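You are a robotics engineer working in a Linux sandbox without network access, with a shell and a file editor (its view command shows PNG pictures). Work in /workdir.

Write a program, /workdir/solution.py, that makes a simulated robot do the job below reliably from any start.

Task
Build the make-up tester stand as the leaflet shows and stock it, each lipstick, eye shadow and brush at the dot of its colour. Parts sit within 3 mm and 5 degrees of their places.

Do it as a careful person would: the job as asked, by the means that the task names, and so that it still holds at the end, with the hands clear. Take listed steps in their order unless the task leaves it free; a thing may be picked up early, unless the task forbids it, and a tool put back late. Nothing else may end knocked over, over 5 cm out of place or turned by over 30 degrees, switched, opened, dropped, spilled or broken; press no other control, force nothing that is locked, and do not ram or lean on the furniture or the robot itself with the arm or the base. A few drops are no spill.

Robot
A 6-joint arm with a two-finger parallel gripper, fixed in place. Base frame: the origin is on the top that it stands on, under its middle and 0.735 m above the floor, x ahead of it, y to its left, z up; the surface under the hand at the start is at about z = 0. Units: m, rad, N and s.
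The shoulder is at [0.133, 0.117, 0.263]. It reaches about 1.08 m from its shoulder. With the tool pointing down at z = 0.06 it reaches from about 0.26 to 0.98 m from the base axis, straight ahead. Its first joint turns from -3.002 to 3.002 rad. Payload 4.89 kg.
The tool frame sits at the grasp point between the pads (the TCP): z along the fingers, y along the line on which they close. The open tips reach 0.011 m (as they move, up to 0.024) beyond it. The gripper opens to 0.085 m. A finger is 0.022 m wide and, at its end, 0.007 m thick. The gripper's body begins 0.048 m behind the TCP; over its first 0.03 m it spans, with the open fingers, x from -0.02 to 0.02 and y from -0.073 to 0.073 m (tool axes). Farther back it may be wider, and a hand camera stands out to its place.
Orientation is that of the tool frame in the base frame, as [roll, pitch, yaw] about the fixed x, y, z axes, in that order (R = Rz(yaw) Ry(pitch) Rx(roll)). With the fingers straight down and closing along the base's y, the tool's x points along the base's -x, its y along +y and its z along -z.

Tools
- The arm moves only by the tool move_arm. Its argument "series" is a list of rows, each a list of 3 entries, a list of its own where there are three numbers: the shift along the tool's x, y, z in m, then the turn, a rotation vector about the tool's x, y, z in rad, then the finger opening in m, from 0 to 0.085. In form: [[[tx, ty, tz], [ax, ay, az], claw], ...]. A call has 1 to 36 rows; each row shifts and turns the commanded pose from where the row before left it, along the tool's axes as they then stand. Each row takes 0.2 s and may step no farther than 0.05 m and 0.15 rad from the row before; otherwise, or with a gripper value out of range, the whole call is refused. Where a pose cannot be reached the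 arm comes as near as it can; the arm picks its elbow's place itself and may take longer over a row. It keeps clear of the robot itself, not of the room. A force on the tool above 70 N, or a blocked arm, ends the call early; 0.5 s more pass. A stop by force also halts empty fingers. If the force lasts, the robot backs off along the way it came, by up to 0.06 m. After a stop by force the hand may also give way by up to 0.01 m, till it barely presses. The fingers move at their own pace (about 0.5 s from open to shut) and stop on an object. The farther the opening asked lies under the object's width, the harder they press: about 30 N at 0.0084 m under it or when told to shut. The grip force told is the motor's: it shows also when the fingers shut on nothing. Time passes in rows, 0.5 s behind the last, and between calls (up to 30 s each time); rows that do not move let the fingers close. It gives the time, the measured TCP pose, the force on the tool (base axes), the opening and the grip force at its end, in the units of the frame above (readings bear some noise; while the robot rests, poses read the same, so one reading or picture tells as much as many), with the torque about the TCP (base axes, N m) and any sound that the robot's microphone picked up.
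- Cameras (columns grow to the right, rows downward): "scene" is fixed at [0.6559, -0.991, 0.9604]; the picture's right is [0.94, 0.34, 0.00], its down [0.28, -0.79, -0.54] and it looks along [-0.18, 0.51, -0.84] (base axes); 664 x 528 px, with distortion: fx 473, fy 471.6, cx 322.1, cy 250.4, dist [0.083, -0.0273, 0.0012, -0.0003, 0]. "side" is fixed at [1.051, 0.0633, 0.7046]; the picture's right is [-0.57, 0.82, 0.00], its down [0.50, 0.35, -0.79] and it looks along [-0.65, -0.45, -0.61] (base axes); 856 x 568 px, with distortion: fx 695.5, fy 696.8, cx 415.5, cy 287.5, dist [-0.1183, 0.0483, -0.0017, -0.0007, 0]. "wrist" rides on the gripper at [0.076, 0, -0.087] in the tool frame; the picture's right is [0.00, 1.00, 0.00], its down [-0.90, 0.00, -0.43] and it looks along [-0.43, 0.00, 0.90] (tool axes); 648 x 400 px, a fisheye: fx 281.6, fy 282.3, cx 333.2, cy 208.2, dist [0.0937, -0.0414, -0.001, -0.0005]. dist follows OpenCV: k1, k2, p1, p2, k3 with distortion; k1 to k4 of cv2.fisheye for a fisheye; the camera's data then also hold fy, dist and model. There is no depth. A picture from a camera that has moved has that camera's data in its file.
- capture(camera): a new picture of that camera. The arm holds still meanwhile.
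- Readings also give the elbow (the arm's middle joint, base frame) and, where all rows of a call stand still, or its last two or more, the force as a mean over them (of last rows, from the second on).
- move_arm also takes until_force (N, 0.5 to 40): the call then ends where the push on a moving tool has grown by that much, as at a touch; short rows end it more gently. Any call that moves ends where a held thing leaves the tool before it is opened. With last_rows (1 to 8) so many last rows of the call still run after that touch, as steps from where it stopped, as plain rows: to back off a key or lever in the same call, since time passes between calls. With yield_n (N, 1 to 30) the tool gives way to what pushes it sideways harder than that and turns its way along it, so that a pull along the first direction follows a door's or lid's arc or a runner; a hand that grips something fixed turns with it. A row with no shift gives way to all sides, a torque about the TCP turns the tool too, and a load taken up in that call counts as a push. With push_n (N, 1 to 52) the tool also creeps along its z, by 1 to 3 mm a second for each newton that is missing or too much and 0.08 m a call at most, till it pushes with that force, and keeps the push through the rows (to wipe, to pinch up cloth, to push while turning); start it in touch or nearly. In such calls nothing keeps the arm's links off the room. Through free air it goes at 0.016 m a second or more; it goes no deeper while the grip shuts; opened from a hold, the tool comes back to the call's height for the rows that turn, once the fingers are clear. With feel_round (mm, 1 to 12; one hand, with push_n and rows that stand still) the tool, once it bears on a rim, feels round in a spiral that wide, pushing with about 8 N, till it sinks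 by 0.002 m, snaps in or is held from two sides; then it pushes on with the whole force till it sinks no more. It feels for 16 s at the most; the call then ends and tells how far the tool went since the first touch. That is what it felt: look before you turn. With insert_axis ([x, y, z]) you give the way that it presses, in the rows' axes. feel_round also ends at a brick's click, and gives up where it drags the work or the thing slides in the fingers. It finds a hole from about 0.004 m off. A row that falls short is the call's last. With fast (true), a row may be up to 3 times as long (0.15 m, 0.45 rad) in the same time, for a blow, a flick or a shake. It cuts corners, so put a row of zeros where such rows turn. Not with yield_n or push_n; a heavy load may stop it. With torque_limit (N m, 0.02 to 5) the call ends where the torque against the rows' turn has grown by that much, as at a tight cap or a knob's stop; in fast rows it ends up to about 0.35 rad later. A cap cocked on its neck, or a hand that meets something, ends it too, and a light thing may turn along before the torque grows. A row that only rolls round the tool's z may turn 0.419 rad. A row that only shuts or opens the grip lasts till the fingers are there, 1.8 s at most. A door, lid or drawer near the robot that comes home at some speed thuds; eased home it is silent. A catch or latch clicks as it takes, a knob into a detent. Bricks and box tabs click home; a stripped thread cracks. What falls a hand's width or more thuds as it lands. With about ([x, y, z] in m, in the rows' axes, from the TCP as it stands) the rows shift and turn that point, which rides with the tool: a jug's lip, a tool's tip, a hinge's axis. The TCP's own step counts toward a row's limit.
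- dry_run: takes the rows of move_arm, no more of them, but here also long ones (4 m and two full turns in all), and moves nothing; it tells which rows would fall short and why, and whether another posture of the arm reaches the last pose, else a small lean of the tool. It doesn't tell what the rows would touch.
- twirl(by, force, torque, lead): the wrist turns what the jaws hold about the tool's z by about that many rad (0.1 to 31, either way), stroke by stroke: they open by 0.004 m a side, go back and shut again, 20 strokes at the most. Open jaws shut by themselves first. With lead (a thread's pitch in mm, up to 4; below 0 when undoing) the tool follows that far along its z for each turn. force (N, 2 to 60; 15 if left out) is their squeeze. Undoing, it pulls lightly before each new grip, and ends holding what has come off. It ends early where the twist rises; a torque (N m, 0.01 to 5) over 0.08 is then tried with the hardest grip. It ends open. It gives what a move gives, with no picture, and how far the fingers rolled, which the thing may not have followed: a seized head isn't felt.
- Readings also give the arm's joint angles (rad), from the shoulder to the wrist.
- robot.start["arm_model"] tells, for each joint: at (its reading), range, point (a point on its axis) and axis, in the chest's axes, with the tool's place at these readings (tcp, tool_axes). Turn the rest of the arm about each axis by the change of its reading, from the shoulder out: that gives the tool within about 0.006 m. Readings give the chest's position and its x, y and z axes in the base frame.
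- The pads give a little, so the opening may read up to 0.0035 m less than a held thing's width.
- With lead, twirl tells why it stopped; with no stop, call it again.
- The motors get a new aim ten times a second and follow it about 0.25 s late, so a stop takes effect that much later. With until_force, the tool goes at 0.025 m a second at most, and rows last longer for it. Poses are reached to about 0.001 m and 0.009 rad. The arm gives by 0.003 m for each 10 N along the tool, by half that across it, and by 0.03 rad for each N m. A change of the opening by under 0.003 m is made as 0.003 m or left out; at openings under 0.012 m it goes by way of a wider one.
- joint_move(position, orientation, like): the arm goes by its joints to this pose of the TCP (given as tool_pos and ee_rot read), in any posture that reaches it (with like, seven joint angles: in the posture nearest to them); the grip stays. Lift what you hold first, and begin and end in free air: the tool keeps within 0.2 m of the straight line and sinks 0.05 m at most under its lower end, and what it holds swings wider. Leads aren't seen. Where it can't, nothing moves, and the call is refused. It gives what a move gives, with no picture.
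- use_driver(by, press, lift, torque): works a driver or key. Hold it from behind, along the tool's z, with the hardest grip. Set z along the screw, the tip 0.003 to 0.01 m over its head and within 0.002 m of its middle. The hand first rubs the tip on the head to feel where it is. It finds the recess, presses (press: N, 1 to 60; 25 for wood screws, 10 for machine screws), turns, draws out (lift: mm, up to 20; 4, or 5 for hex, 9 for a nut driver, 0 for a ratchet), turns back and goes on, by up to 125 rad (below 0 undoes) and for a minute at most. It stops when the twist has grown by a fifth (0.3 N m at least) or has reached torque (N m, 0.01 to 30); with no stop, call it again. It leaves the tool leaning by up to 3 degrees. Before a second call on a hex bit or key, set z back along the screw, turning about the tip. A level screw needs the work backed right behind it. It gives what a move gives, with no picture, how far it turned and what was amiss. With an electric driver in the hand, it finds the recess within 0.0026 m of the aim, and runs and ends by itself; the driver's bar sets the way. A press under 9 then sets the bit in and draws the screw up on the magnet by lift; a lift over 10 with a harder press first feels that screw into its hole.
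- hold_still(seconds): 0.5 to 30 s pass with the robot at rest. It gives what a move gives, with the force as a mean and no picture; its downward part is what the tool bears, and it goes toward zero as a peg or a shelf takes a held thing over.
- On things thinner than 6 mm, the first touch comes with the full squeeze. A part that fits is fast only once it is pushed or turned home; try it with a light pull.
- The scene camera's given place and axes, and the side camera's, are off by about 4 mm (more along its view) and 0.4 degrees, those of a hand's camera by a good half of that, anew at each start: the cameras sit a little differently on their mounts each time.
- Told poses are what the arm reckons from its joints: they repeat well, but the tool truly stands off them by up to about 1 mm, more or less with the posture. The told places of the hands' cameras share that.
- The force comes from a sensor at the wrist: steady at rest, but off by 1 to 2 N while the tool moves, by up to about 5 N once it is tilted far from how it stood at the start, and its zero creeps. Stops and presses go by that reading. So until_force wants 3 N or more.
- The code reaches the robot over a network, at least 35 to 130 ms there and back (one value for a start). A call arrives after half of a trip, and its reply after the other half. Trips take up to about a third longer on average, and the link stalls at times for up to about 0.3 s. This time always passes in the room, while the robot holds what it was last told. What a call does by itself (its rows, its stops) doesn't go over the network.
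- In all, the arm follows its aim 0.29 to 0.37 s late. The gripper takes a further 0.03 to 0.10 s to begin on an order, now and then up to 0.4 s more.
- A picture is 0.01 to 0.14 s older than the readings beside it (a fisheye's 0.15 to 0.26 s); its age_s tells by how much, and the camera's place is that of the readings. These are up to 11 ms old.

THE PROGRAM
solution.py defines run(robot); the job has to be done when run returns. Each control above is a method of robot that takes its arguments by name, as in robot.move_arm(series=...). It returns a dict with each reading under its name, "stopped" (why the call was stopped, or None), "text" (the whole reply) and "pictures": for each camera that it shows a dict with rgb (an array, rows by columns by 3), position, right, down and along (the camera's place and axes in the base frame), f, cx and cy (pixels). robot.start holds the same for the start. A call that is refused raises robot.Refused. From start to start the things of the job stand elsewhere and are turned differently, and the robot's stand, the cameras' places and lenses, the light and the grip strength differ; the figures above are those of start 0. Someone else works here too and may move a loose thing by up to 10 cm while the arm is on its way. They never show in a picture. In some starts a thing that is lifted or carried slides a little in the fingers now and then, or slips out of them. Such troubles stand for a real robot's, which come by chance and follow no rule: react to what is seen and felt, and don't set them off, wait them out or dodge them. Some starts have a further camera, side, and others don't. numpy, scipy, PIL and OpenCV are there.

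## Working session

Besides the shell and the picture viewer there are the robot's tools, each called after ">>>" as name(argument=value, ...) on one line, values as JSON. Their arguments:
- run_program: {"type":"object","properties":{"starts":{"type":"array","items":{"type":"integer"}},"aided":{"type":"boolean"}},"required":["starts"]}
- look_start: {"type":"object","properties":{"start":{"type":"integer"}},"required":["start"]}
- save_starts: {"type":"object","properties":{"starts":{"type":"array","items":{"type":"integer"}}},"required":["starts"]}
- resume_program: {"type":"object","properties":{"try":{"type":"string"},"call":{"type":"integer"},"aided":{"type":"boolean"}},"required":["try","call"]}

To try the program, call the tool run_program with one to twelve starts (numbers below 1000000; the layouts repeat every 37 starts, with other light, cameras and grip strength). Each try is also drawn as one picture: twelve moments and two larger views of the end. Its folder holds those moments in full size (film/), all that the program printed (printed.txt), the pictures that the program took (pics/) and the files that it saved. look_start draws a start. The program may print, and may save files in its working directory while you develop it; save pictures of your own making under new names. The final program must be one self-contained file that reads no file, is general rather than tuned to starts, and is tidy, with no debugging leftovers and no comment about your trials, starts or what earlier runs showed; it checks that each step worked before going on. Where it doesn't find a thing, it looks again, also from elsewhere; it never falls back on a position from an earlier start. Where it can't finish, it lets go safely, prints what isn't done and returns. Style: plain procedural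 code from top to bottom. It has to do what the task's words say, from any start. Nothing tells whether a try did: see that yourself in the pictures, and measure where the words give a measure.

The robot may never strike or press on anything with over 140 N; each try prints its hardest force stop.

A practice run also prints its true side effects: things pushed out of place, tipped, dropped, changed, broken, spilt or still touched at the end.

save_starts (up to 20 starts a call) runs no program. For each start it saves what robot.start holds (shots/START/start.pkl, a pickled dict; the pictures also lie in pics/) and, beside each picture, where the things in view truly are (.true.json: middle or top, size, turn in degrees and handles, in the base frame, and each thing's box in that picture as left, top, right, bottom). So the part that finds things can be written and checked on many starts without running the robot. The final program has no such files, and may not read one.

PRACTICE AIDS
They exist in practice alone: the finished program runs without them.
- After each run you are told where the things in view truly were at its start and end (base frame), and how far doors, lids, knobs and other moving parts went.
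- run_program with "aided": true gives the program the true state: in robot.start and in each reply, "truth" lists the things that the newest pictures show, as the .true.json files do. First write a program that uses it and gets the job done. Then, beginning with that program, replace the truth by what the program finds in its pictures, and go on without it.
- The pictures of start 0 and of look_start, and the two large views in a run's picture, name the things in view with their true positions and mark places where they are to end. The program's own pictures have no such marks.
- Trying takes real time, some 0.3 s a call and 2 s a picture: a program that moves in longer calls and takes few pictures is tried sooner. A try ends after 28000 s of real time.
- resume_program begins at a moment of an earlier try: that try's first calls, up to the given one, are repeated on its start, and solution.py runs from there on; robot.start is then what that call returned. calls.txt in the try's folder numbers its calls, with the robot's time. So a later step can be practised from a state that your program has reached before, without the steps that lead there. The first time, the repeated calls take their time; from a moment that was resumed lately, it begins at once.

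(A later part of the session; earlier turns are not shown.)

```bash
cd /workdir; cat src/z_run.py; cat dev/ev.sh
```

```text
def prepare(job):
    """Find the large things, make room for the arm, measure the camera and find the parts."""
    find_from_afar(job, job.leaflet)
    job.table = upright(*job.leaflet.pose[:2, 3], 0, yaw_of(job.leaflet.pose))
    find_from_afar(job, job.base)
    rise_over_leaflet(job)
    note("leaflet afar", job.leaflet.pose[:3, 3])
    slide_leaflet(job, place_aside)
    note("leaflet", None if job.leaflet_home is None else job.leaflet_home[:3, 3], job.leaflet.pose[:3, 3])
    calibrate(job)
    survey(job, job.parts)


def order_cost(job, parts):
    """How awkward the grips are if some parts are put in in this order."""
    poses, total = [part.pose for part in parts], 0
    for part in [part for part in parts if part.pose is not None]:
        plan = plan_carry(job, part, seat_of(job, part), depth_of(part))
        total += 100 if plan is None else plan.cost ** 2
        part.pose = seat_of(job, part)
    for part, pose in zip(parts, poses):
        part.pose = pose
    return total


def best_order(job, parts):
    """The order of the parts of one step in which they are least in each other's way."""
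    return min(permutations(parts), key=lambda order: order_cost(job, order)) if 1 < len(parts) < 4 else parts


def build(job):
    """Do the leaflet's steps in their order, then look over the whole stand and mend what is amiss."""
    for _ in range(3):
        for _, step in groupby(job.parts, lambda part: part.kind):
            parts = list(step)
            for _ in range(2):
                for part in best_order(job, [part for part in parts if not part.done]):
                    note("=====", part.name)
                    put_in(job, part)
            if not all(part.done for part in parts):
                raise RuntimeError("a step of the leaflet could not be finished")
        note("===== inspection")
        views = views_of(job, carried(job.base.pose, Z * 0.05), 0.33, 3)
        measure_hosts(job, views, job.riser)
        uppermost = [part for part in job.parts if part.kind not in ("riser", "post", "mirror")]
        if all([sits(job, views, part) or check_seat(job, part, views) for part in uppermost]):
            return


def tidy_up(job):
    """Set down what is still in the hand, return the leaflet and lift the hand clear."""
    if job.load is not None:
        set_down(job, job.load.last, job.reading["finger_gap"] + 0.012)
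    if job.leaflet_home is not None:
        slide_leaflet(job, place_back)
    clear = raised(job.hand, max(0, 0.22 - lowest(job, job.hand)))
    if clear is not None:
        travel(job, clear)


def run(robot):
    job = start_job(robot)
    for steps in ((prepare, build), (tidy_up,)):
        try:
            for step in steps:
                step(job)
        except Exception as trouble:
            note("TRACE", __import__("traceback").format_exc())
            print("Stopped:", trouble)
    left = [part.name for part in job.parts if not part.done]
    unseen = [part.name for part in job.parts if part.done and not part.seen]
    print("Not done: " + ", ".join(left) if left else "The stand is built and stocked.")
    if unseen:
        print("Felt to be home, but not seen there: " + ", ".join(unseen))
#!/bin/bash
cd /workdir; for r in runs/$1*; do echo "$r $(grep -E "TRACE|DROP|STOPPED|SHORT|slide|detour|no plan|no way|unseen|leans|neighbour|visit" $r/notes.txt | awk '{if($2=="visit"){v++}else if($2=="STOPPED"&&/held thing/){}else{printf "| %s %s %s %s ",$1,$2,$3,($2=="STOPPED"?$(NF-17) $(NF-16):"")}}END{print "visits",v}' | cut -c1-420)"; done
```

>>> run_program(starts=[125,126,132,131], aided=false)

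```text
start 125: the program ran to its end; ended at 1223 s after 527 calls; force stops 0; side effects: none; picture: runs/039_start125/film.png
truly, at the start (base frame, m): tester stand base middle [0.377, -0.45, 0.012], turned -33.0 degrees; lipstick riser middle [0.471, -0.78, 0.018], turned -96.0 degrees; beige lipstick middle [0.34, -0.14, 0.04], turned 90.0 degrees; pink lipstick middle [0.283, -0.122, 0.04], turned 16.0 degrees; orange lipstick middle [0.34, -0.07, 0.04], turned 90.0 degrees; red lipstick middle [0.254, -0.237, 0.04], turned 143.0 degrees; purple lipstick middle [0.319, -0.21, 0.04], turned -57.0 degrees; brown lipstick middle [0.262, -0.082, 0.04], turned -48.0 degrees; blue eye shadow middle [0.463, -0.1, 0.013], turned 90.0 degrees; teal eye shadow middle [0.385, -0.258, 0.013], turned 91.0 degrees; green eye shadow middle [0.405, -0.06, 0.013], turned 90.0 degrees; yellow eye shadow middle [0.454, -0.237, 0.013], turned -5.0 degrees; grey eye shadow middle [0.388, -0.178, 0.013], turned -58.0 degrees; bronzer brush middle [0.345, -0.754, 0.071], turned 85.0 degrees; blush brush middle [0.35, -0.704, 0.067], turned 85.0 degrees; eye brush middle [0.341, -0.803, 0.062], turned 85.0 degrees
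truly, at the end (base frame, m): tester stand base middle [0.377, -0.45, 0.012], turned -33.0 degrees; lipstick riser middle [0.363, -0.432, 0.031], turned -33.0 degrees; beige lipstick middle [0.293, -0.387, 0.066], turned 27.0 degrees; pink lipstick middle [0.321, -0.405, 0.066], turned 28.0 degrees; orange lipstick middle [0.349, -0.423, 0.066], turned 87.0 degrees; red lipstick middle [0.377, -0.441, 0.066], turned 148.0 degrees; purple lipstick middle [0.405, -0.459, 0.066], turned -90.0 degrees; brown lipstick middle [0.433, -0.476, 0.066], turned -36.0 degrees; blue eye shadow middle [0.261, -0.442, 0.026], turned -126.0 degrees; teal eye shadow middle [0.303, -0.47, 0.026], turned 179.0 degrees; green eye shadow middle [0.346, -0.497, 0.026], turned 45.0 degrees; yellow eye shadow middle [0.389, -0.525, 0.026], turned -82.0 degrees; grey eye shadow middle [0.433, -0.552, 0.026], turned -91.0 degrees; bronzer brush middle [0.503, -0.457, 0.072], turned 83.0 degrees; blush brush middle [0.484, -0.487, 0.068], turned -36.0 degrees; eye brush middle [0.463, -0.518, 0.063], turned -83.0 degrees
The stand is built and stocked.

start 126: the program ran to its end; ended at 1218 s after 564 calls; force stops 0; side effects: none; picture: runs/039_start126/film.png
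truly, at the start (base frame, m): tester stand base middle [0.441, -0.396, 0.012], turned 81.0 degrees; lipstick riser middle [0.169, -0.422, 0.018], turned 0.0 degrees; beige lipstick middle [0.775, -0.357, 0.04], turned 165.0 degrees; pink lipstick middle [0.699, -0.225, 0.036], turned 139.0 degrees; orange lipstick middle [0.798, -0.31, 0.04], turned -72.0 degrees; red lipstick middle [0.66, -0.261, 0.04], turned 51.0 degrees; purple lipstick middle [0.671, -0.339, 0.04], turned -145.0 degrees; brown lipstick middle [0.884, -0.227, 0.036], turned 39.0 degrees; blue eye shadow middle [0.8, -0.463, 0.013], turned 0.0 degrees; teal eye shadow middle [0.639, -0.394, 0.013], turned 25.0 degrees; green eye shadow middle [0.856, -0.426, 0.013], turned 143.0 degrees; yellow eye shadow middle [0.738, -0.462, 0.013], turned 12.0 degrees; grey eye shadow middle [0.76, -0.405, 0.013], turned 0.0 degrees; bronzer brush middle [0.225, -0.318, 0.071], turned -1.0 degrees; blush brush middle [0.275, -0.319, 0.067], turned -1.0 degrees; eye brush middle [0.175, -0.318, 0.062], turned -1.0 degrees
truly, at the end (base frame, m): tester stand base middle [0.441, -0.396, 0.012], turned 81.0 degrees; lipstick riser middle [0.43, -0.416, 0.031], turned 82.0 degrees; beige lipstick middle [0.419, -0.498, 0.066], turned 112.0 degrees; pink lipstick middle [0.423, -0.465, 0.066], turned -137.0 degrees; orange lipstick middle [0.428, -0.432, 0.066], turned -5.0 degrees; red lipstick middle [0.432, -0.4, 0.066], turned 102.0 degrees; purple lipstick middle [0.437, -0.367, 0.066], turned -93.0 degrees; brown lipstick middle [0.442, -0.335, 0.066], turned 117.0 degrees; blue eye shadow middle [0.481, -0.505, 0.026], turned -54.0 degrees; teal eye shadow middle [0.49, -0.454, 0.026], turned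 -28.0 degrees; green eye shadow middle [0.852, -0.43, 0.013], turned 141.0 degrees; yellow eye shadow middle [0.505, -0.354, 0.026], turned 3.0 degrees; grey eye shadow middle [0.512, -0.303, 0.026], turned 51.0 degrees; bronzer brush middle [0.225, -0.318, 0.071], turned -1.0 degrees; blush brush middle [0.275, -0.319, 0.067], turned -1.0 degrees; eye brush middle [0.175, -0.318, 0.062], turned -1.0 degrees
Stopped: a step of the leaflet could not be finished
Not done: green eye shadow, left post, right post, mirror, header, eye brush, blush brush, bronzer brush

start 132: the program ran to its end; ended at 1027 s after 480 calls; force stops 0; side effects: none; picture: runs/039_start132/film.png
truly, at the start (base frame, m): tester stand base middle [0.601, 0.044, 0.012], turned -52.0 degrees; lipstick riser middle [0.45, -0.217, 0.018], turned 41.0 degrees; beige lipstick middle [0.778, 0.297, 0.04], turned 45.0 degrees; pink lipstick middle [0.675, 0.356, 0.036], turned -36.0 degrees; orange lipstick middle [0.827, 0.346, 0.04], turned 45.0 degrees; red lipstick middle [0.689, 0.286, 0.04], turned 45.0 degrees; purple lipstick middle [0.704, 0.232, 0.04], turned -79.0 degrees; brown lipstick middle [0.846, 0.399, 0.04], turned -72.0 degrees; blue eye shadow middle [0.893, 0.238, 0.013], turned 45.0 degrees; teal eye shadow middle [0.767, 0.194, 0.013], turned 45.0 degrees; green eye shadow middle [0.88, 0.308, 0.013], turned 45.0 degrees; yellow eye shadow middle [0.841, 0.169, 0.013], turned 75.0 degrees; grey eye shadow middle [0.793, 0.249, 0.013], turned 47.0 degrees; bronzer brush middle [0.411, -0.088, 0.071], turned 41.0 degrees; blush brush middle [0.449, -0.055, 0.067], turned 41.0 degrees; eye brush middle [0.374, -0.121, 0.062], turned 41.0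 degrees
truly, at the end (base frame, m): tester stand base middle [0.601, 0.044, 0.012], turned -52.0 degrees; lipstick riser middle [0.594, 0.066, 0.031], turned 128.0 degrees; beige lipstick middle [0.544, 0.131, 0.066], turned -22.0 degrees; pink lipstick middle [0.563, 0.105, 0.066], turned 16.0 degrees; orange lipstick middle [0.583, 0.079, 0.066], turned -38.0 degrees; red lipstick middle [0.603, 0.053, 0.066], turned 83.0 degrees; purple lipstick middle [0.623, 0.027, 0.066], turned -26.0 degrees; brown lipstick middle [0.644, 0.0, 0.066], turned -125.0 degrees; blue eye shadow middle [0.494, 0.091, 0.026], turned 38.0 degrees; teal eye shadow middle [0.525, 0.051, 0.026], turned -66.0 degrees; green eye shadow middle [0.556, 0.01, 0.026], turned 10.0 degrees; yellow eye shadow middle [0.588, -0.03, 0.026], turned -22.0 degrees; grey eye shadow middle [0.618, -0.07, 0.026], turned -5.0 degrees; bronzer brush middle [0.717, -0.005, 0.072], turned 63.0 degrees; blush brush middle [0.688, -0.027, 0.068], turned -131.0 degrees; eye brush middle [0.66, -0.049, 0.063], turned -11.0 degrees
The stand is built and stocked.

start 131: the program ran to its end; ended at 927 s after 443 calls; force stops 0; side effects: none; picture: runs/039_start131/film.png
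truly, at the start (base frame, m): tester stand base middle [0.537, -0.01, 0.012], turned -33.0 degrees; lipstick riser middle [0.358, -0.289, 0.018], turned 51.0 degrees; beige lipstick middle [0.74, 0.245, 0.04], turned -47.0 degrees; pink lipstick middle [0.656, 0.286, 0.04], turned 146.0 degrees; orange lipstick middle [0.757, 0.276, 0.04], turned 45.0 degrees; red lipstick middle [0.614, 0.244, 0.04], turned -22.0 degrees; purple lipstick middle [0.658, 0.177, 0.04], turned 45.0 degrees; brown lipstick middle [0.716, 0.392, 0.036], turned 56.0 degrees; blue eye shadow middle [0.843, 0.175, 0.013], turned -90.0 degrees; teal eye shadow middle [0.671, 0.121, 0.013], turned -80.0 degrees; green eye shadow middle [0.81, 0.237, 0.013], turned 45.0 degrees; yellow eye shadow middle [0.775, 0.105, 0.013], turned 56.0 degrees; grey eye shadow middle [0.753, 0.18, 0.013], turned 45.0 degrees; bronzer brush middle [0.297, -0.169, 0.071], turned 51.0 degrees; blush brush middle [0.329, -0.13, 0.067], turned 51.0 degrees; eye brush middle [0.266, -0.208, 0.062], turned 51.0 degrees
truly, at the end (base frame, m): tester stand base middle [0.537, -0.01, 0.012], turned -33.0 degrees; lipstick riser middle [0.522, 0.008, 0.031], turned -33.0 degrees; beige lipstick middle [0.453, 0.053, 0.066], turned -126.0 degrees; pink lipstick middle [0.48, 0.036, 0.066], turned 113.0 degrees; orange lipstick middle [0.508, 0.017, 0.066], turned 12.0 degrees; red lipstick middle [0.536, -0.001, 0.066], turned -55.0 degrees; purple lipstick middle [0.563, -0.019, 0.066], turned 12.0 degrees; brown lipstick middle [0.591, -0.038, 0.066], turned 23.0 degrees; blue eye shadow middle [0.42, -0.002, 0.026], turned -78.0 degrees; teal eye shadow middle [0.463, -0.029, 0.026], turned -156.0 degrees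; green eye shadow middle [0.506, -0.058, 0.026], turned 102.0 degrees; yellow eye shadow middle [0.549, -0.086, 0.026], turned -22.0 degrees; grey eye shadow middle [0.592, -0.113, 0.026], turned 12.0 degrees; bronzer brush middle [0.662, -0.019, 0.072], turned 63.0 degrees; blush brush middle [0.643, -0.048, 0.068], turned -58.0 degrees; eye brush middle [0.623, -0.079, 0.063], turned 32.0 degrees
The stand is built and stocked.
```

```bash
cd /workdir; dev/ev.sh 039; grep -n "=====\| grip \|lifted\|DROP\|no plan\|no way\|plan \|visit" runs/039_start126/notes.txt | cut -c1-200 | awk 'NR<25 || NR>48'
```

```text
runs/039_start125 | 88.3 SHORT (np.float64(0.004324761586084923),  | 350.7 slide 1.4775  | 408.1 slide 3.2768  | 730.7 DROP header  | 761.5 detour True  | 798.6 detour True  | 862.9 detour True  | 904.4 detour True  | 1083.5 leans? blush  | 1155.2 slide 3.6253  visits 4
runs/039_start126 | 121.7 SHORT (np.float64(0.0030412603784021686),  | 613.6 slide 3.8983  | 721.6 DROP green  | 1179.9 TRACE Traceback  visits 35
runs/039_start131 | 646.6 SHORT (np.float64(0.0035004558059523226),  visits 2
runs/039_start132 | 961.2 slide 0.3165  visits 4
60:  67.8 visit [0.7136, -0.2775, 0.0]
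119:  90.8 visit [0.1503, -0.345, 0.0]
164: 110.4 visit [0.8073, -0.4628, 0.0]
177: 128.9 ===== riser
181: 141.6 plan riser 1.6663 0.0 [0.0, 0.0, 44.7098] 0.036 at [168.7359, -420.9376, 4.3233] [0.0029, -0.0015]
182: 146.1 grip stopped in row 2: the force on the tool changed by as much as was asked; the commanded pose now lies on the row's line, as far along as the tool got [-0.3272, -0.3892, -3.7687] 0.036 0
183: 148.9 visit [0.1716, -0.4209, 0.0]
215: 189.8 plan riser 1.9502 15.0 [5.1013, 0.0, 44.0382] 0.036 at [168.825, -420.8524, 4.5407] [0.0049, -0.0063]
216: 193.4 grip stopped in row 3: the force on the tool changed by as much as was asked; the commanded pose now lies on the row's line, as far along as the tool got [-0.5605, 0.0935, -5.385] 0.036 0.5
217: 196.1 visit [0.1702, -0.4212, 0.0]
249: 244.9 plan riser 2.0505 15.0 [5.1013, -0.0, 44.0382] 0.036 at [168.0222, -420.965, 3.958] [0.0028, 0.0001]
250: 248.3 grip stopped in row 3: the force on the tool changed by as much as was asked; the commanded pose now lies on the row's line, as far along as the tool got [-0.3482, -0.6065, -6.4515] 0.036 0
251: 251.1 visit [0.1695, -0.4213, 0.0]
283: 304.3 plan riser 2.6051 0.0 [0.0, 0.0, 44.7098] 0.036 at [168.2448, -420.6456, 3.8691] [0.0049, -0.0024]
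284: 308.8 grip stopped in row 2: the force on the tool changed by as much as was asked; the commanded pose now lies on the row's line, as far along as the tool got [0.3181, 0.3333, -4.6242] 0.036 0.1
285: 311.6 visit [0.171, -0.4206, 0.0]
316: 362.7 plan riser 2.5912 30.0 [12.3549, -0.0, 46.3993] 0.036 at [167.776, -421.2638, 4.1874] [-0.0001, 0.0101]
317: 369.5 grip None [0.0142, -0.5938, 0.085] 0.0299 22.2 [-0.6, -0.6, 0.5]
318: 371.2 lifted 0.0299 -2.2
324: 388.8 ===== beige lipstick
328: 398.7 plan beige lipstick 0.0487 0.0 [0.0, 0.0, 43.3934] 0.032 at [774.3748, -356.4116, 3.7888] [0.0004, -0.0013]
329: 406.8 grip None [-0.2969, 0.3257, -0.6184] 0.018 19.1 [0.4, 0.1, 2.4]
330: 408.8 lifted 0.018 -1.0
338: 425.9 ===== pink lipstick
430: 674.6 plan teal eye shadow 0.3923 0.0 [0.0, 0.0, 31.1249] 0.05 at [638.8051, -394.0661, 3.2188] [0.0, -0.0002]
431: 681.0 grip None [-0.1271, -0.2063, -0.5564] 0.036 25.6 [-0.8, 0.6, 3.2]
432: 682.7 lifted 0.036 -0.8
439: 700.9 ===== green eye shadow
443: 712.0 plan green eye shadow 0.8385 15.0 [-3.5001, 3.5001, 35.4732] 0.05 at [856.1095, -425.6492, 4.4208] [0.0009, -0.001]
444: 718.4 grip None [0.3681, 0.3839, 0.213] 0.0357 24.9 [0.0, -0.2, 0.3]
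445: 720.1 lifted 0.0357 -0.6
447: 721.6 DROP green eye shadow [0.8118, -0.4356, 0.0958]
448: 722.9 visit [0.8103, -0.4349, 0.0]
453: 735.3 visit [0.6406, -0.3219, 0.0]
457: 747.7 visit [0.4194, -0.4829, 0.0]
459: 761.0 visit [0.4215, -0.2529, 0.0]
465: 772.5 visit [0.8118, -0.4358, 0.0]
471: 787.8 visit [0.4194, -0.4829, 0.0]
474: 802.6 visit [0.4215, -0.2529, 0.0]
480: 814.1 visit [0.6444, -0.485, 0.0]
485: 827.5 visit [0.6465, -0.255, 0.0]
489: 842.6 visit [0.1944, -0.4809, 0.0]
498: 855.6 visit [0.1965, -0.2509, 0.0]
507: 866.9 visit [0.8715, -0.2571, 0.0]
511: 881.5 visit [-0.0306, -0.4788, 0.0]
516: 898.1 visit [-0.0285, -0.2488, 0.0]
524: 916.1 ===== yellow eye shadow
528: 928.6 plan yellow eye shadow 0.0427 0.0 [0.0, 0.0, 31.1249] 0.05 at [737.6184, -461.4042, 4.3749] [0.0007, 0.0003]
529: 935.0 grip None [0.0603, -0.1961, 0.0996] 0.0351 25.7 [0.2, -0.4, 0.3]
530: 936.6 lifted 0.0351 0.1
536: 954.4 ===== grey eye shadow
540: 965.1 plan grey eye shadow 0.0416 0.0 [0.0, 0.0, 31.1249] 0.05 at [759.2315, -404.3252, 3.8193] [0.0009, -0.0003]
541: 971.5 grip None [0.1387, -0.0352, -0.5559] 0.036 25.4 [0.7, -0.5, 1.7]
542: 973.2 lifted 0.036 -1.1
549: 991.8 ===== green eye shadow
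550: 991.8 visit [0.8118, -0.4358, 0.0]
555:1004.9 visit [0.3454, -0.3191, 0.0]
563:1020.1 visit [0.4194, -0.4829, 0.0]
567:1030.7 visit [0.6444, -0.485, 0.0]
569:1045.2 visit [0.8118, -0.4358, 0.0]
574:1058.4 visit [0.4194, -0.4829, 0.0]
578:1072.2 visit [0.4215, -0.2529, 0.0]
583:1083.7 visit [0.6444, -0.485, 0.0]
587:1096.9 visit [0.6465, -0.255, 0.0]
591:1109.1 visit [0.1944, -0.4809, 0.0]
601:1121.9 visit [0.1965, -0.2509, 0.0]
610:1133.4 visit [0.8715, -0.2571, 0.0]
614:1147.8 visit [-0.0306, -0.4788, 0.0]
618:1164.4 visit [-0.0285, -0.2488, 0.0]
```

```bash
cd /workdir; sed -n '177,184p;215,217p;445,480p' runs/039_start126/notes.txt | cut -c1-330; cat src/f_find.py
```

```text
 128.9 ===== riser
 136.7 confirm riser [0.5327, -0.4273, 0.0] 0.7292 0.9663 0.7719
 141.6 confirm riser [0.0816, -0.3465, -0.0007] 0.8315 0.8057 0.8057
 141.6 confirm riser [-0.1054, 0.21, 0.2392] 0.7816 0.8474 0.7526
 141.6 plan riser 1.6663 0.0 [0.0, 0.0, 44.7098] 0.036 at [168.7359, -420.9376, 4.3233] [0.0029, -0.0015]
 146.1 grip stopped in row 2: the force on the tool changed by as much as was asked; the commanded pose now lies on the row's line, as far along as the tool got [-0.3272, -0.3892, -3.7687] 0.036 0.1 [-0.3, 0.6, 0.1]
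 148.9 visit [0.1716, -0.4209, 0.0]
 160.2 confirm left post [-0.0316, 0.2733, 0.8146] 0.5956 0.8283 0.7107
 189.8 plan riser 1.9502 15.0 [5.1013, 0.0, 44.0382] 0.036 at [168.825, -420.8524, 4.5407] [0.0049, -0.0063]
 193.4 grip stopped in row 3: the force on the tool changed by as much as was asked; the commanded pose now lies on the row's line, as far along as the tool got [-0.5605, 0.0935, -5.385] 0.036 0.5 [-0.2, 0.1, 0.2]
 196.1 visit [0.1702, -0.4212, 0.0]
 720.1 lifted 0.0357 -0.6
 721.6 STOPPED stopped in row 5: the held thing left the tool; the commanded pose is now the measured one
 721.6 DROP green eye shadow [0.8118, -0.4356, 0.0958]
 722.9 visit [0.8103, -0.4349, 0.0]
 735.3 confirm yellow eye shadow [-0.1223, 0.1125, -0.2111] 0.7142 0.8786 0.8786
 735.3 confirm grey eye shadow [-0.1411, 0.1751, -0.6918] 0.8492 0.8828 0.8828
 735.3 sight green eye shadow [0.6414, -0.265, 0.0108] 1.0 0.3822 0.6405 0.1961 0.1529
 735.3 sight green eye shadow [0.6384, -0.4869, 0.0089] 1.0 0.3522 0.4153 0.2507 0.1853
 735.3 visit [0.6406, -0.3219, 0.0]
 747.7 confirm yellow eye shadow [-0.4758, -0.5403, 0.0489] 0.6585 0.8055 0.8055
 747.7 confirm grey eye shadow [-0.5869, -0.2344, 0.3303] 0.8555 0.616 0.453
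 747.7 sight green eye shadow [0.4778, -0.3512, 0.0294] 1.0 0.3815 0.1335 0.221 0.1462
 747.7 visit [0.4194, -0.4829, 0.0]
 761.0 confirm blush brush [1.1899, 0.6876, 0.0167] 0.591 0.9375 0.2491
 761.0 visit [0.4215, -0.2529, 0.0]
 772.5 confirm blush brush [-0.3867, 0.894, -1.2266] 0.5459 0.8416 0.644
 772.5 confirm bronzer brush [-0.0073, 0.1046, -1.4616] 0.7697 0.8596 0.5365
 772.5 sight green eye shadow [0.6209, -0.4803, 0.0089] 1.0 0.2977 0.1968 0.264 0.2136
 772.5 sight green eye shadow [0.2998, -0.4633, 0.0107] 1.0 0.2831 0.1299 0.2778 0.185
 772.5 sight green eye shadow [0.2985, -0.319, 0.0101] 0.9999 0.2611 0.1463 0.2198 0.1597
 772.5 visit [0.8118, -0.4358, 0.0]
 787.8 confirm yellow eye shadow [0.8195, 0.7008, 0.2045] 0.8099 0.9145 0.9145
 787.8 confirm grey eye shadow [0.8889, 0.3165, -0.0892] 0.8848 0.9151 0.9151
 787.8 sight green eye shadow [0.6405, -0.4885, 0.0093] 1.0 0.3643 0.5362 0.2046 0.1033
 787.8 sight green eye shadow [0.6421, -0.2629, 0.011] 1.0 0.3499 0.3714 0.2526 0.1426
 787.8 sight green eye shadow [0.6411, -0.4581, 0.0106] 1.0 0.256 0.511 0.1571 0.0838
 787.8 visit [0.4194, -0.4829, 0.0]
 802.6 confirm blush brush [0.9268, -0.2263, 0.1359] 0.5638 0.9345 0.2483
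 802.6 sight green eye shadow [0.6217, -0.4873, 0.0096] 1.0 0.2431 0.2769 0.1914 0.1914
 802.6 visit [0.4215, -0.2529, 0.0]
 814.1 confirm blush brush [-0.9834, 0.5537, 0.36] 0.5426 0.7469 0.5743
 814.1 confirm bronzer brush [0.0549, -0.0335, 0.5381] 0.8115 0.8476 0.5382
 814.1 sight green eye shadow [0.621, -0.4804, 0.009] 0.9999 0.2994 0.1984 0.2648 0.2156
 814.1 sight green eye shadow [0.2988, -0.3166, 0.01] 0.9999 0.2723 0.1465 0.1986 0.1469
 814.1 sight green eye shadow [0.3, -0.4637, 0.0106] 1.0 0.2713 0.1294 0.2682 0.1786
 814.1 visit [0.6444, -0.485, 0.0]


# ------------------------------------------------------------------ finding things by their colours

def tones(colours):
    """Redness, blueness and brightness on a logarithmic scale."""
    red, green, blue = np.moveaxis(np.log(np.asarray(colours, np.float32) + 25), -1, 0)
    return np.stack([red - green, blue - (red + green) / 2, (red + green + blue) / 3], -1)


def colour_match(seen, colour):
    """How well tones agree with a colour, from 0 to 1. Glare and shade make it paler or darker, seldom another hue."""
    wanted = tones(colour)
    strength = length(wanted[:2])
    way = wanted[:2] / max(strength, 1e-6)
    off = seen - wanted
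    paler, other, darker = off[..., :2] @ way, off[..., :2] @ (way[1], -way[0]), off[..., 2]
    grain = 0.05 + 5 / np.exp(wanted[2])
    return np.exp(-0.5 * ((paler / (grain + 0.3 * strength)) ** 2 + (other / (grain + 0.1 * strength)) ** 2
                          + (darker / (0.7 - 0.12 * (wanted[2] - 1.5))) ** 2)).astype(np.float32)


def colour_map(view, look):
    """How well each pixel has a colour, less how well its wide surroundings have it too."""
    key, size = (look.colour, look.width), (int(5 * look.width * view.focal[0] / max(view.pose[2, 3], 0.15)) | 1,) * 2
    if key not in view.maps and look.colour is DARK_LINE:
        light = view.tones[..., 2]
        view.maps[key] = np.clip((cv2.blur(light, size) - cv2.erode(light, np.ones((3, 3)))) / 0.3, 0, 1)
    elif key not in view.maps:
        match = colour_match(view.tones, look.colour)
        view.maps[key] = match - cv2.blur(match, size) if look.width < 0.1 else 0.5 * match
    return view.maps[key]


def colour_score(views, looks, poses):
    """The mean colour match of a thing's spots at each of many poses."""
    total, count = 0, 0
    for look in looks:
        points = np.einsum("nij,pj->npi", poses[:, :3, :3], look.points) + poses[:, None, :3, 3]
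        for view in views:
            pixels = project(view, points)
            seen = sample(view.clear, pixels)
            total, count = total + (sample(colour_map(view, look), pixels) * seen).sum(1), count + seen.sum(1)
    return total / (count + 0.15 * sum(len(look.points) for look in looks))


def laid_out(places, rest, anchor):
    """Poses of a resting thing from rows of x, y, z and yaw; x and y are those of its anchor point."""
    poses = np.tile(np.eye(4), (len(places), 1, 1))
    poses[:, :3, :3] = Rotation.from_rotvec(places[:, 3:] * Z).as_matrix()
    poses[:, :3, 3] = places[:, :3]
    return poses @ shifted(rest, -carried(rest, anchor) * (1, 1, 0))


def spread_best(scores, places, spacing, count):
    """The indices of the best scores, no two of them at nearly the same place."""
    chosen, scores = [], scores.copy()
    while len(chosen) < count and scores.max() > 0:
        chosen.append(scores.argmax())
        scores[length(places - places[chosen[-1]]) < spacing] = 0
    return np.array(chosen, int)


def candidates(views, thing, rest, middle, radius, screens, decks=NOTHING, count=4):
    """The likeliest poses of a thing at rest near a place, on the table or on a deck, with their colour scores."""
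    found, step = [], max(0.003, thing.looks[0].width / (5 if thing.period else 8))
    span = np.arange(-radius, radius, step)
    grid = np.stack(np.meshgrid(span + middle[0], span + middle[1], [0.002], [0.0]), -1).reshape(-1, 4)
    for deck in decks:
        grid[length(nearest_in(deck, grid[:, :3]) - grid[:, :3]) < 1e-6, 2] = deck[2] + deck[14]
    lever = np.ptp(thing.points @ rest[:3, :3].T, axis=0)[:2].max() / 2
    period = thing.period if rest[2, 2] > 0.5 else 2 * np.pi
    yaws = np.arange(0, period, max(0.05, step / lever)) if period else np.zeros(1)
    for look in thing.looks[:4] if thing.seat is None else thing.looks[:1]:
        anchor = look.points[0]
        points = grid[:, :3] + Z * carried(rest, anchor)[2]
        pixels = [project(view, points) for view in views]
        seen = [sample(view.clear, p) for view, p in zip(views, pixels)]
        shown = [sample(colour_map(view, look), p) if period else colour_match(sample(view.tones, p), look.colour)
                 for view, p in zip(views, pixels)]
        scores = (np.array(shown) * seen).sum(0) / (sum(seen) + 0.3)
        good = np.flatnonzero(scores > 0.08)
        good = good[sum(in_sight(view, points[good], screens) * 1 for view in views) >= len(views) / 2]
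        if not len(good):
            continue
        if period:
            good = good[spread_best(scores[good], grid[good], 2 * step, 12 if thing.seat is None else 90)]
        places = (grid[good, None] + yaws[:, None] * (0, 0, 0, 1)).reshape(-1, 4)
        poses = laid_out(places, rest, anchor)
        for place in places[spread_best(colour_score(views, thing.looks, poses), poses[:, :3, 3], 0.015, count)]:
            steps = np.stack(np.meshgrid(*[[0, -1, 1]] * 2, [0], [0, -1, 1] if period else [0]), -1).reshape(-1, 4)
            for size in (2, 2, 1, 1, 1, 0.5, 0.5, 0.25):
                tried = place + steps * size * step / (1, 1, 1, lever)
                scores = colour_score(views, thing.looks, laid_out(tried, rest, anchor))
                place = tried[scores.argmax()]
            found.append((scores.max(), laid_out(place[None], rest, anchor)[0]))
    if not found:
        return []
    scores, poses = map(np.array, zip(*found))
    return [(scores[i], poses[i]) for i in spread_best(scores, poses[:, :3, 3], 0.012, count)]


def painted(thing):
    return [look for look in thing.looks if look.colour is not DARK_LINE]


def tones_shown(views, thing, pose, screens):
    """For each of a thing's colours, the tones of those of its spots that are in sight at a pose."""
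    shown = []
    for look in painted(thing):
        points, found = carried(pose, look.points), [np.empty((0, 3))]
        for view in views:
            seen = in_sight(view, points, screens)
            for own in placed(pose, thing.shape.opaque):
                seen &= (length(nearest_in(own, points) - points) < 1e-4) | ~hidden_by(own, points, view.pose[:3, 3])
            found.append(sample(view.tones, project(view, points[seen])))
        shown.append(np.vstack(found))
    return shown


def guises(thing, pose):
    """A thing as it may look at a pose. If it has fallen or has never shown, a glare may make its colours paler."""
    if not thing.lost or is_upright(pose) and thing.shades is not None:
        return [thing]
    looks = [spots(tuple(paled(look.colour, 1.8)), look.width / MM, look.points / MM) for look in painted(thing)]
    looks += [look for look in thing.looks if look.colour is DARK_LINE]
    return [thing, SimpleNamespace(**{**vars(thing), "looks": looks})]


def colour_proof(views, thing, pose, screens):
    """How well the worst of a thing's colours shows at a pose."""
    shown = tones_shown(views, thing, pose, screens)
    return max(min([(colour_match(seen, look.colour).sum() + 0.5) / (len(seen) + 0.5)
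                    for seen, look in zip(shown, painted(guise))], default=0.3) for guise in guises(thing, pose))


def plate_candidates(views, thing, middle, radius, count=20):
    """The likeliest poses of an upright plate with no colour of its own: where all views agree on its upper edge."""
    (long, _, high), step = np.ptp(thing.points, axis=0), 0.0012
    span = np.arange(-radius, radius, step)
    grid = np.stack(np.meshgrid(span + middle[0], span + middle[1], [high + 0.003]), -1)[:, :, 0]
    slopes = []
    for view in views:
        pixels = project(view, grid)
        slopes.append((slopes_of(cv2.GaussianBlur(sample(view.image, pixels), (0, 0), 0.8)),
                       cv2.erode(sample(view.clear, pixels), np.ones((7, 7)))))
    best, yaws, half = np.zeros(grid.shape[:2]), np.zeros(grid.shape[:2]), int(long / step / 2)
    for yaw in np.arange(0, np.pi, 0.025):
        c, s = np.cos(yaw), np.sin(yaw)
        factors = np.float32(squares(np.array([-s, c])) - 4 * squares(np.array([c, s])))
        edges = [cv2.dilate(np.sqrt(np.clip(m @ factors / 16, 0, 1)), np.ones((3, 3))) * seen + 0.7 * (1 - seen)
                 for m, seen in slopes]
        agreed = np.prod(edges, 0) * (sum(seen for _, seen in slopes) > 1.5)
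        ruler, end = np.zeros((2 * half + 1,) * 2, np.float32), np.int32(np.round([c * half, s * half]))
        cv2.line(ruler, half - end, half + end, 1)
        score = cv2.filter2D(agreed, -1, ruler / ruler.sum(), borderType=cv2.BORDER_CONSTANT)
        yaws[score > best], best = yaw, np.maximum(best, score)
    best, yaws, grid = best.ravel(), yaws.ravel(), grid.reshape(-1, 3)
    return [(best[i], upright(*grid[i, :2], 0.003, yaws[i])) for i in spread_best(best, grid, 0.01, count)]
```

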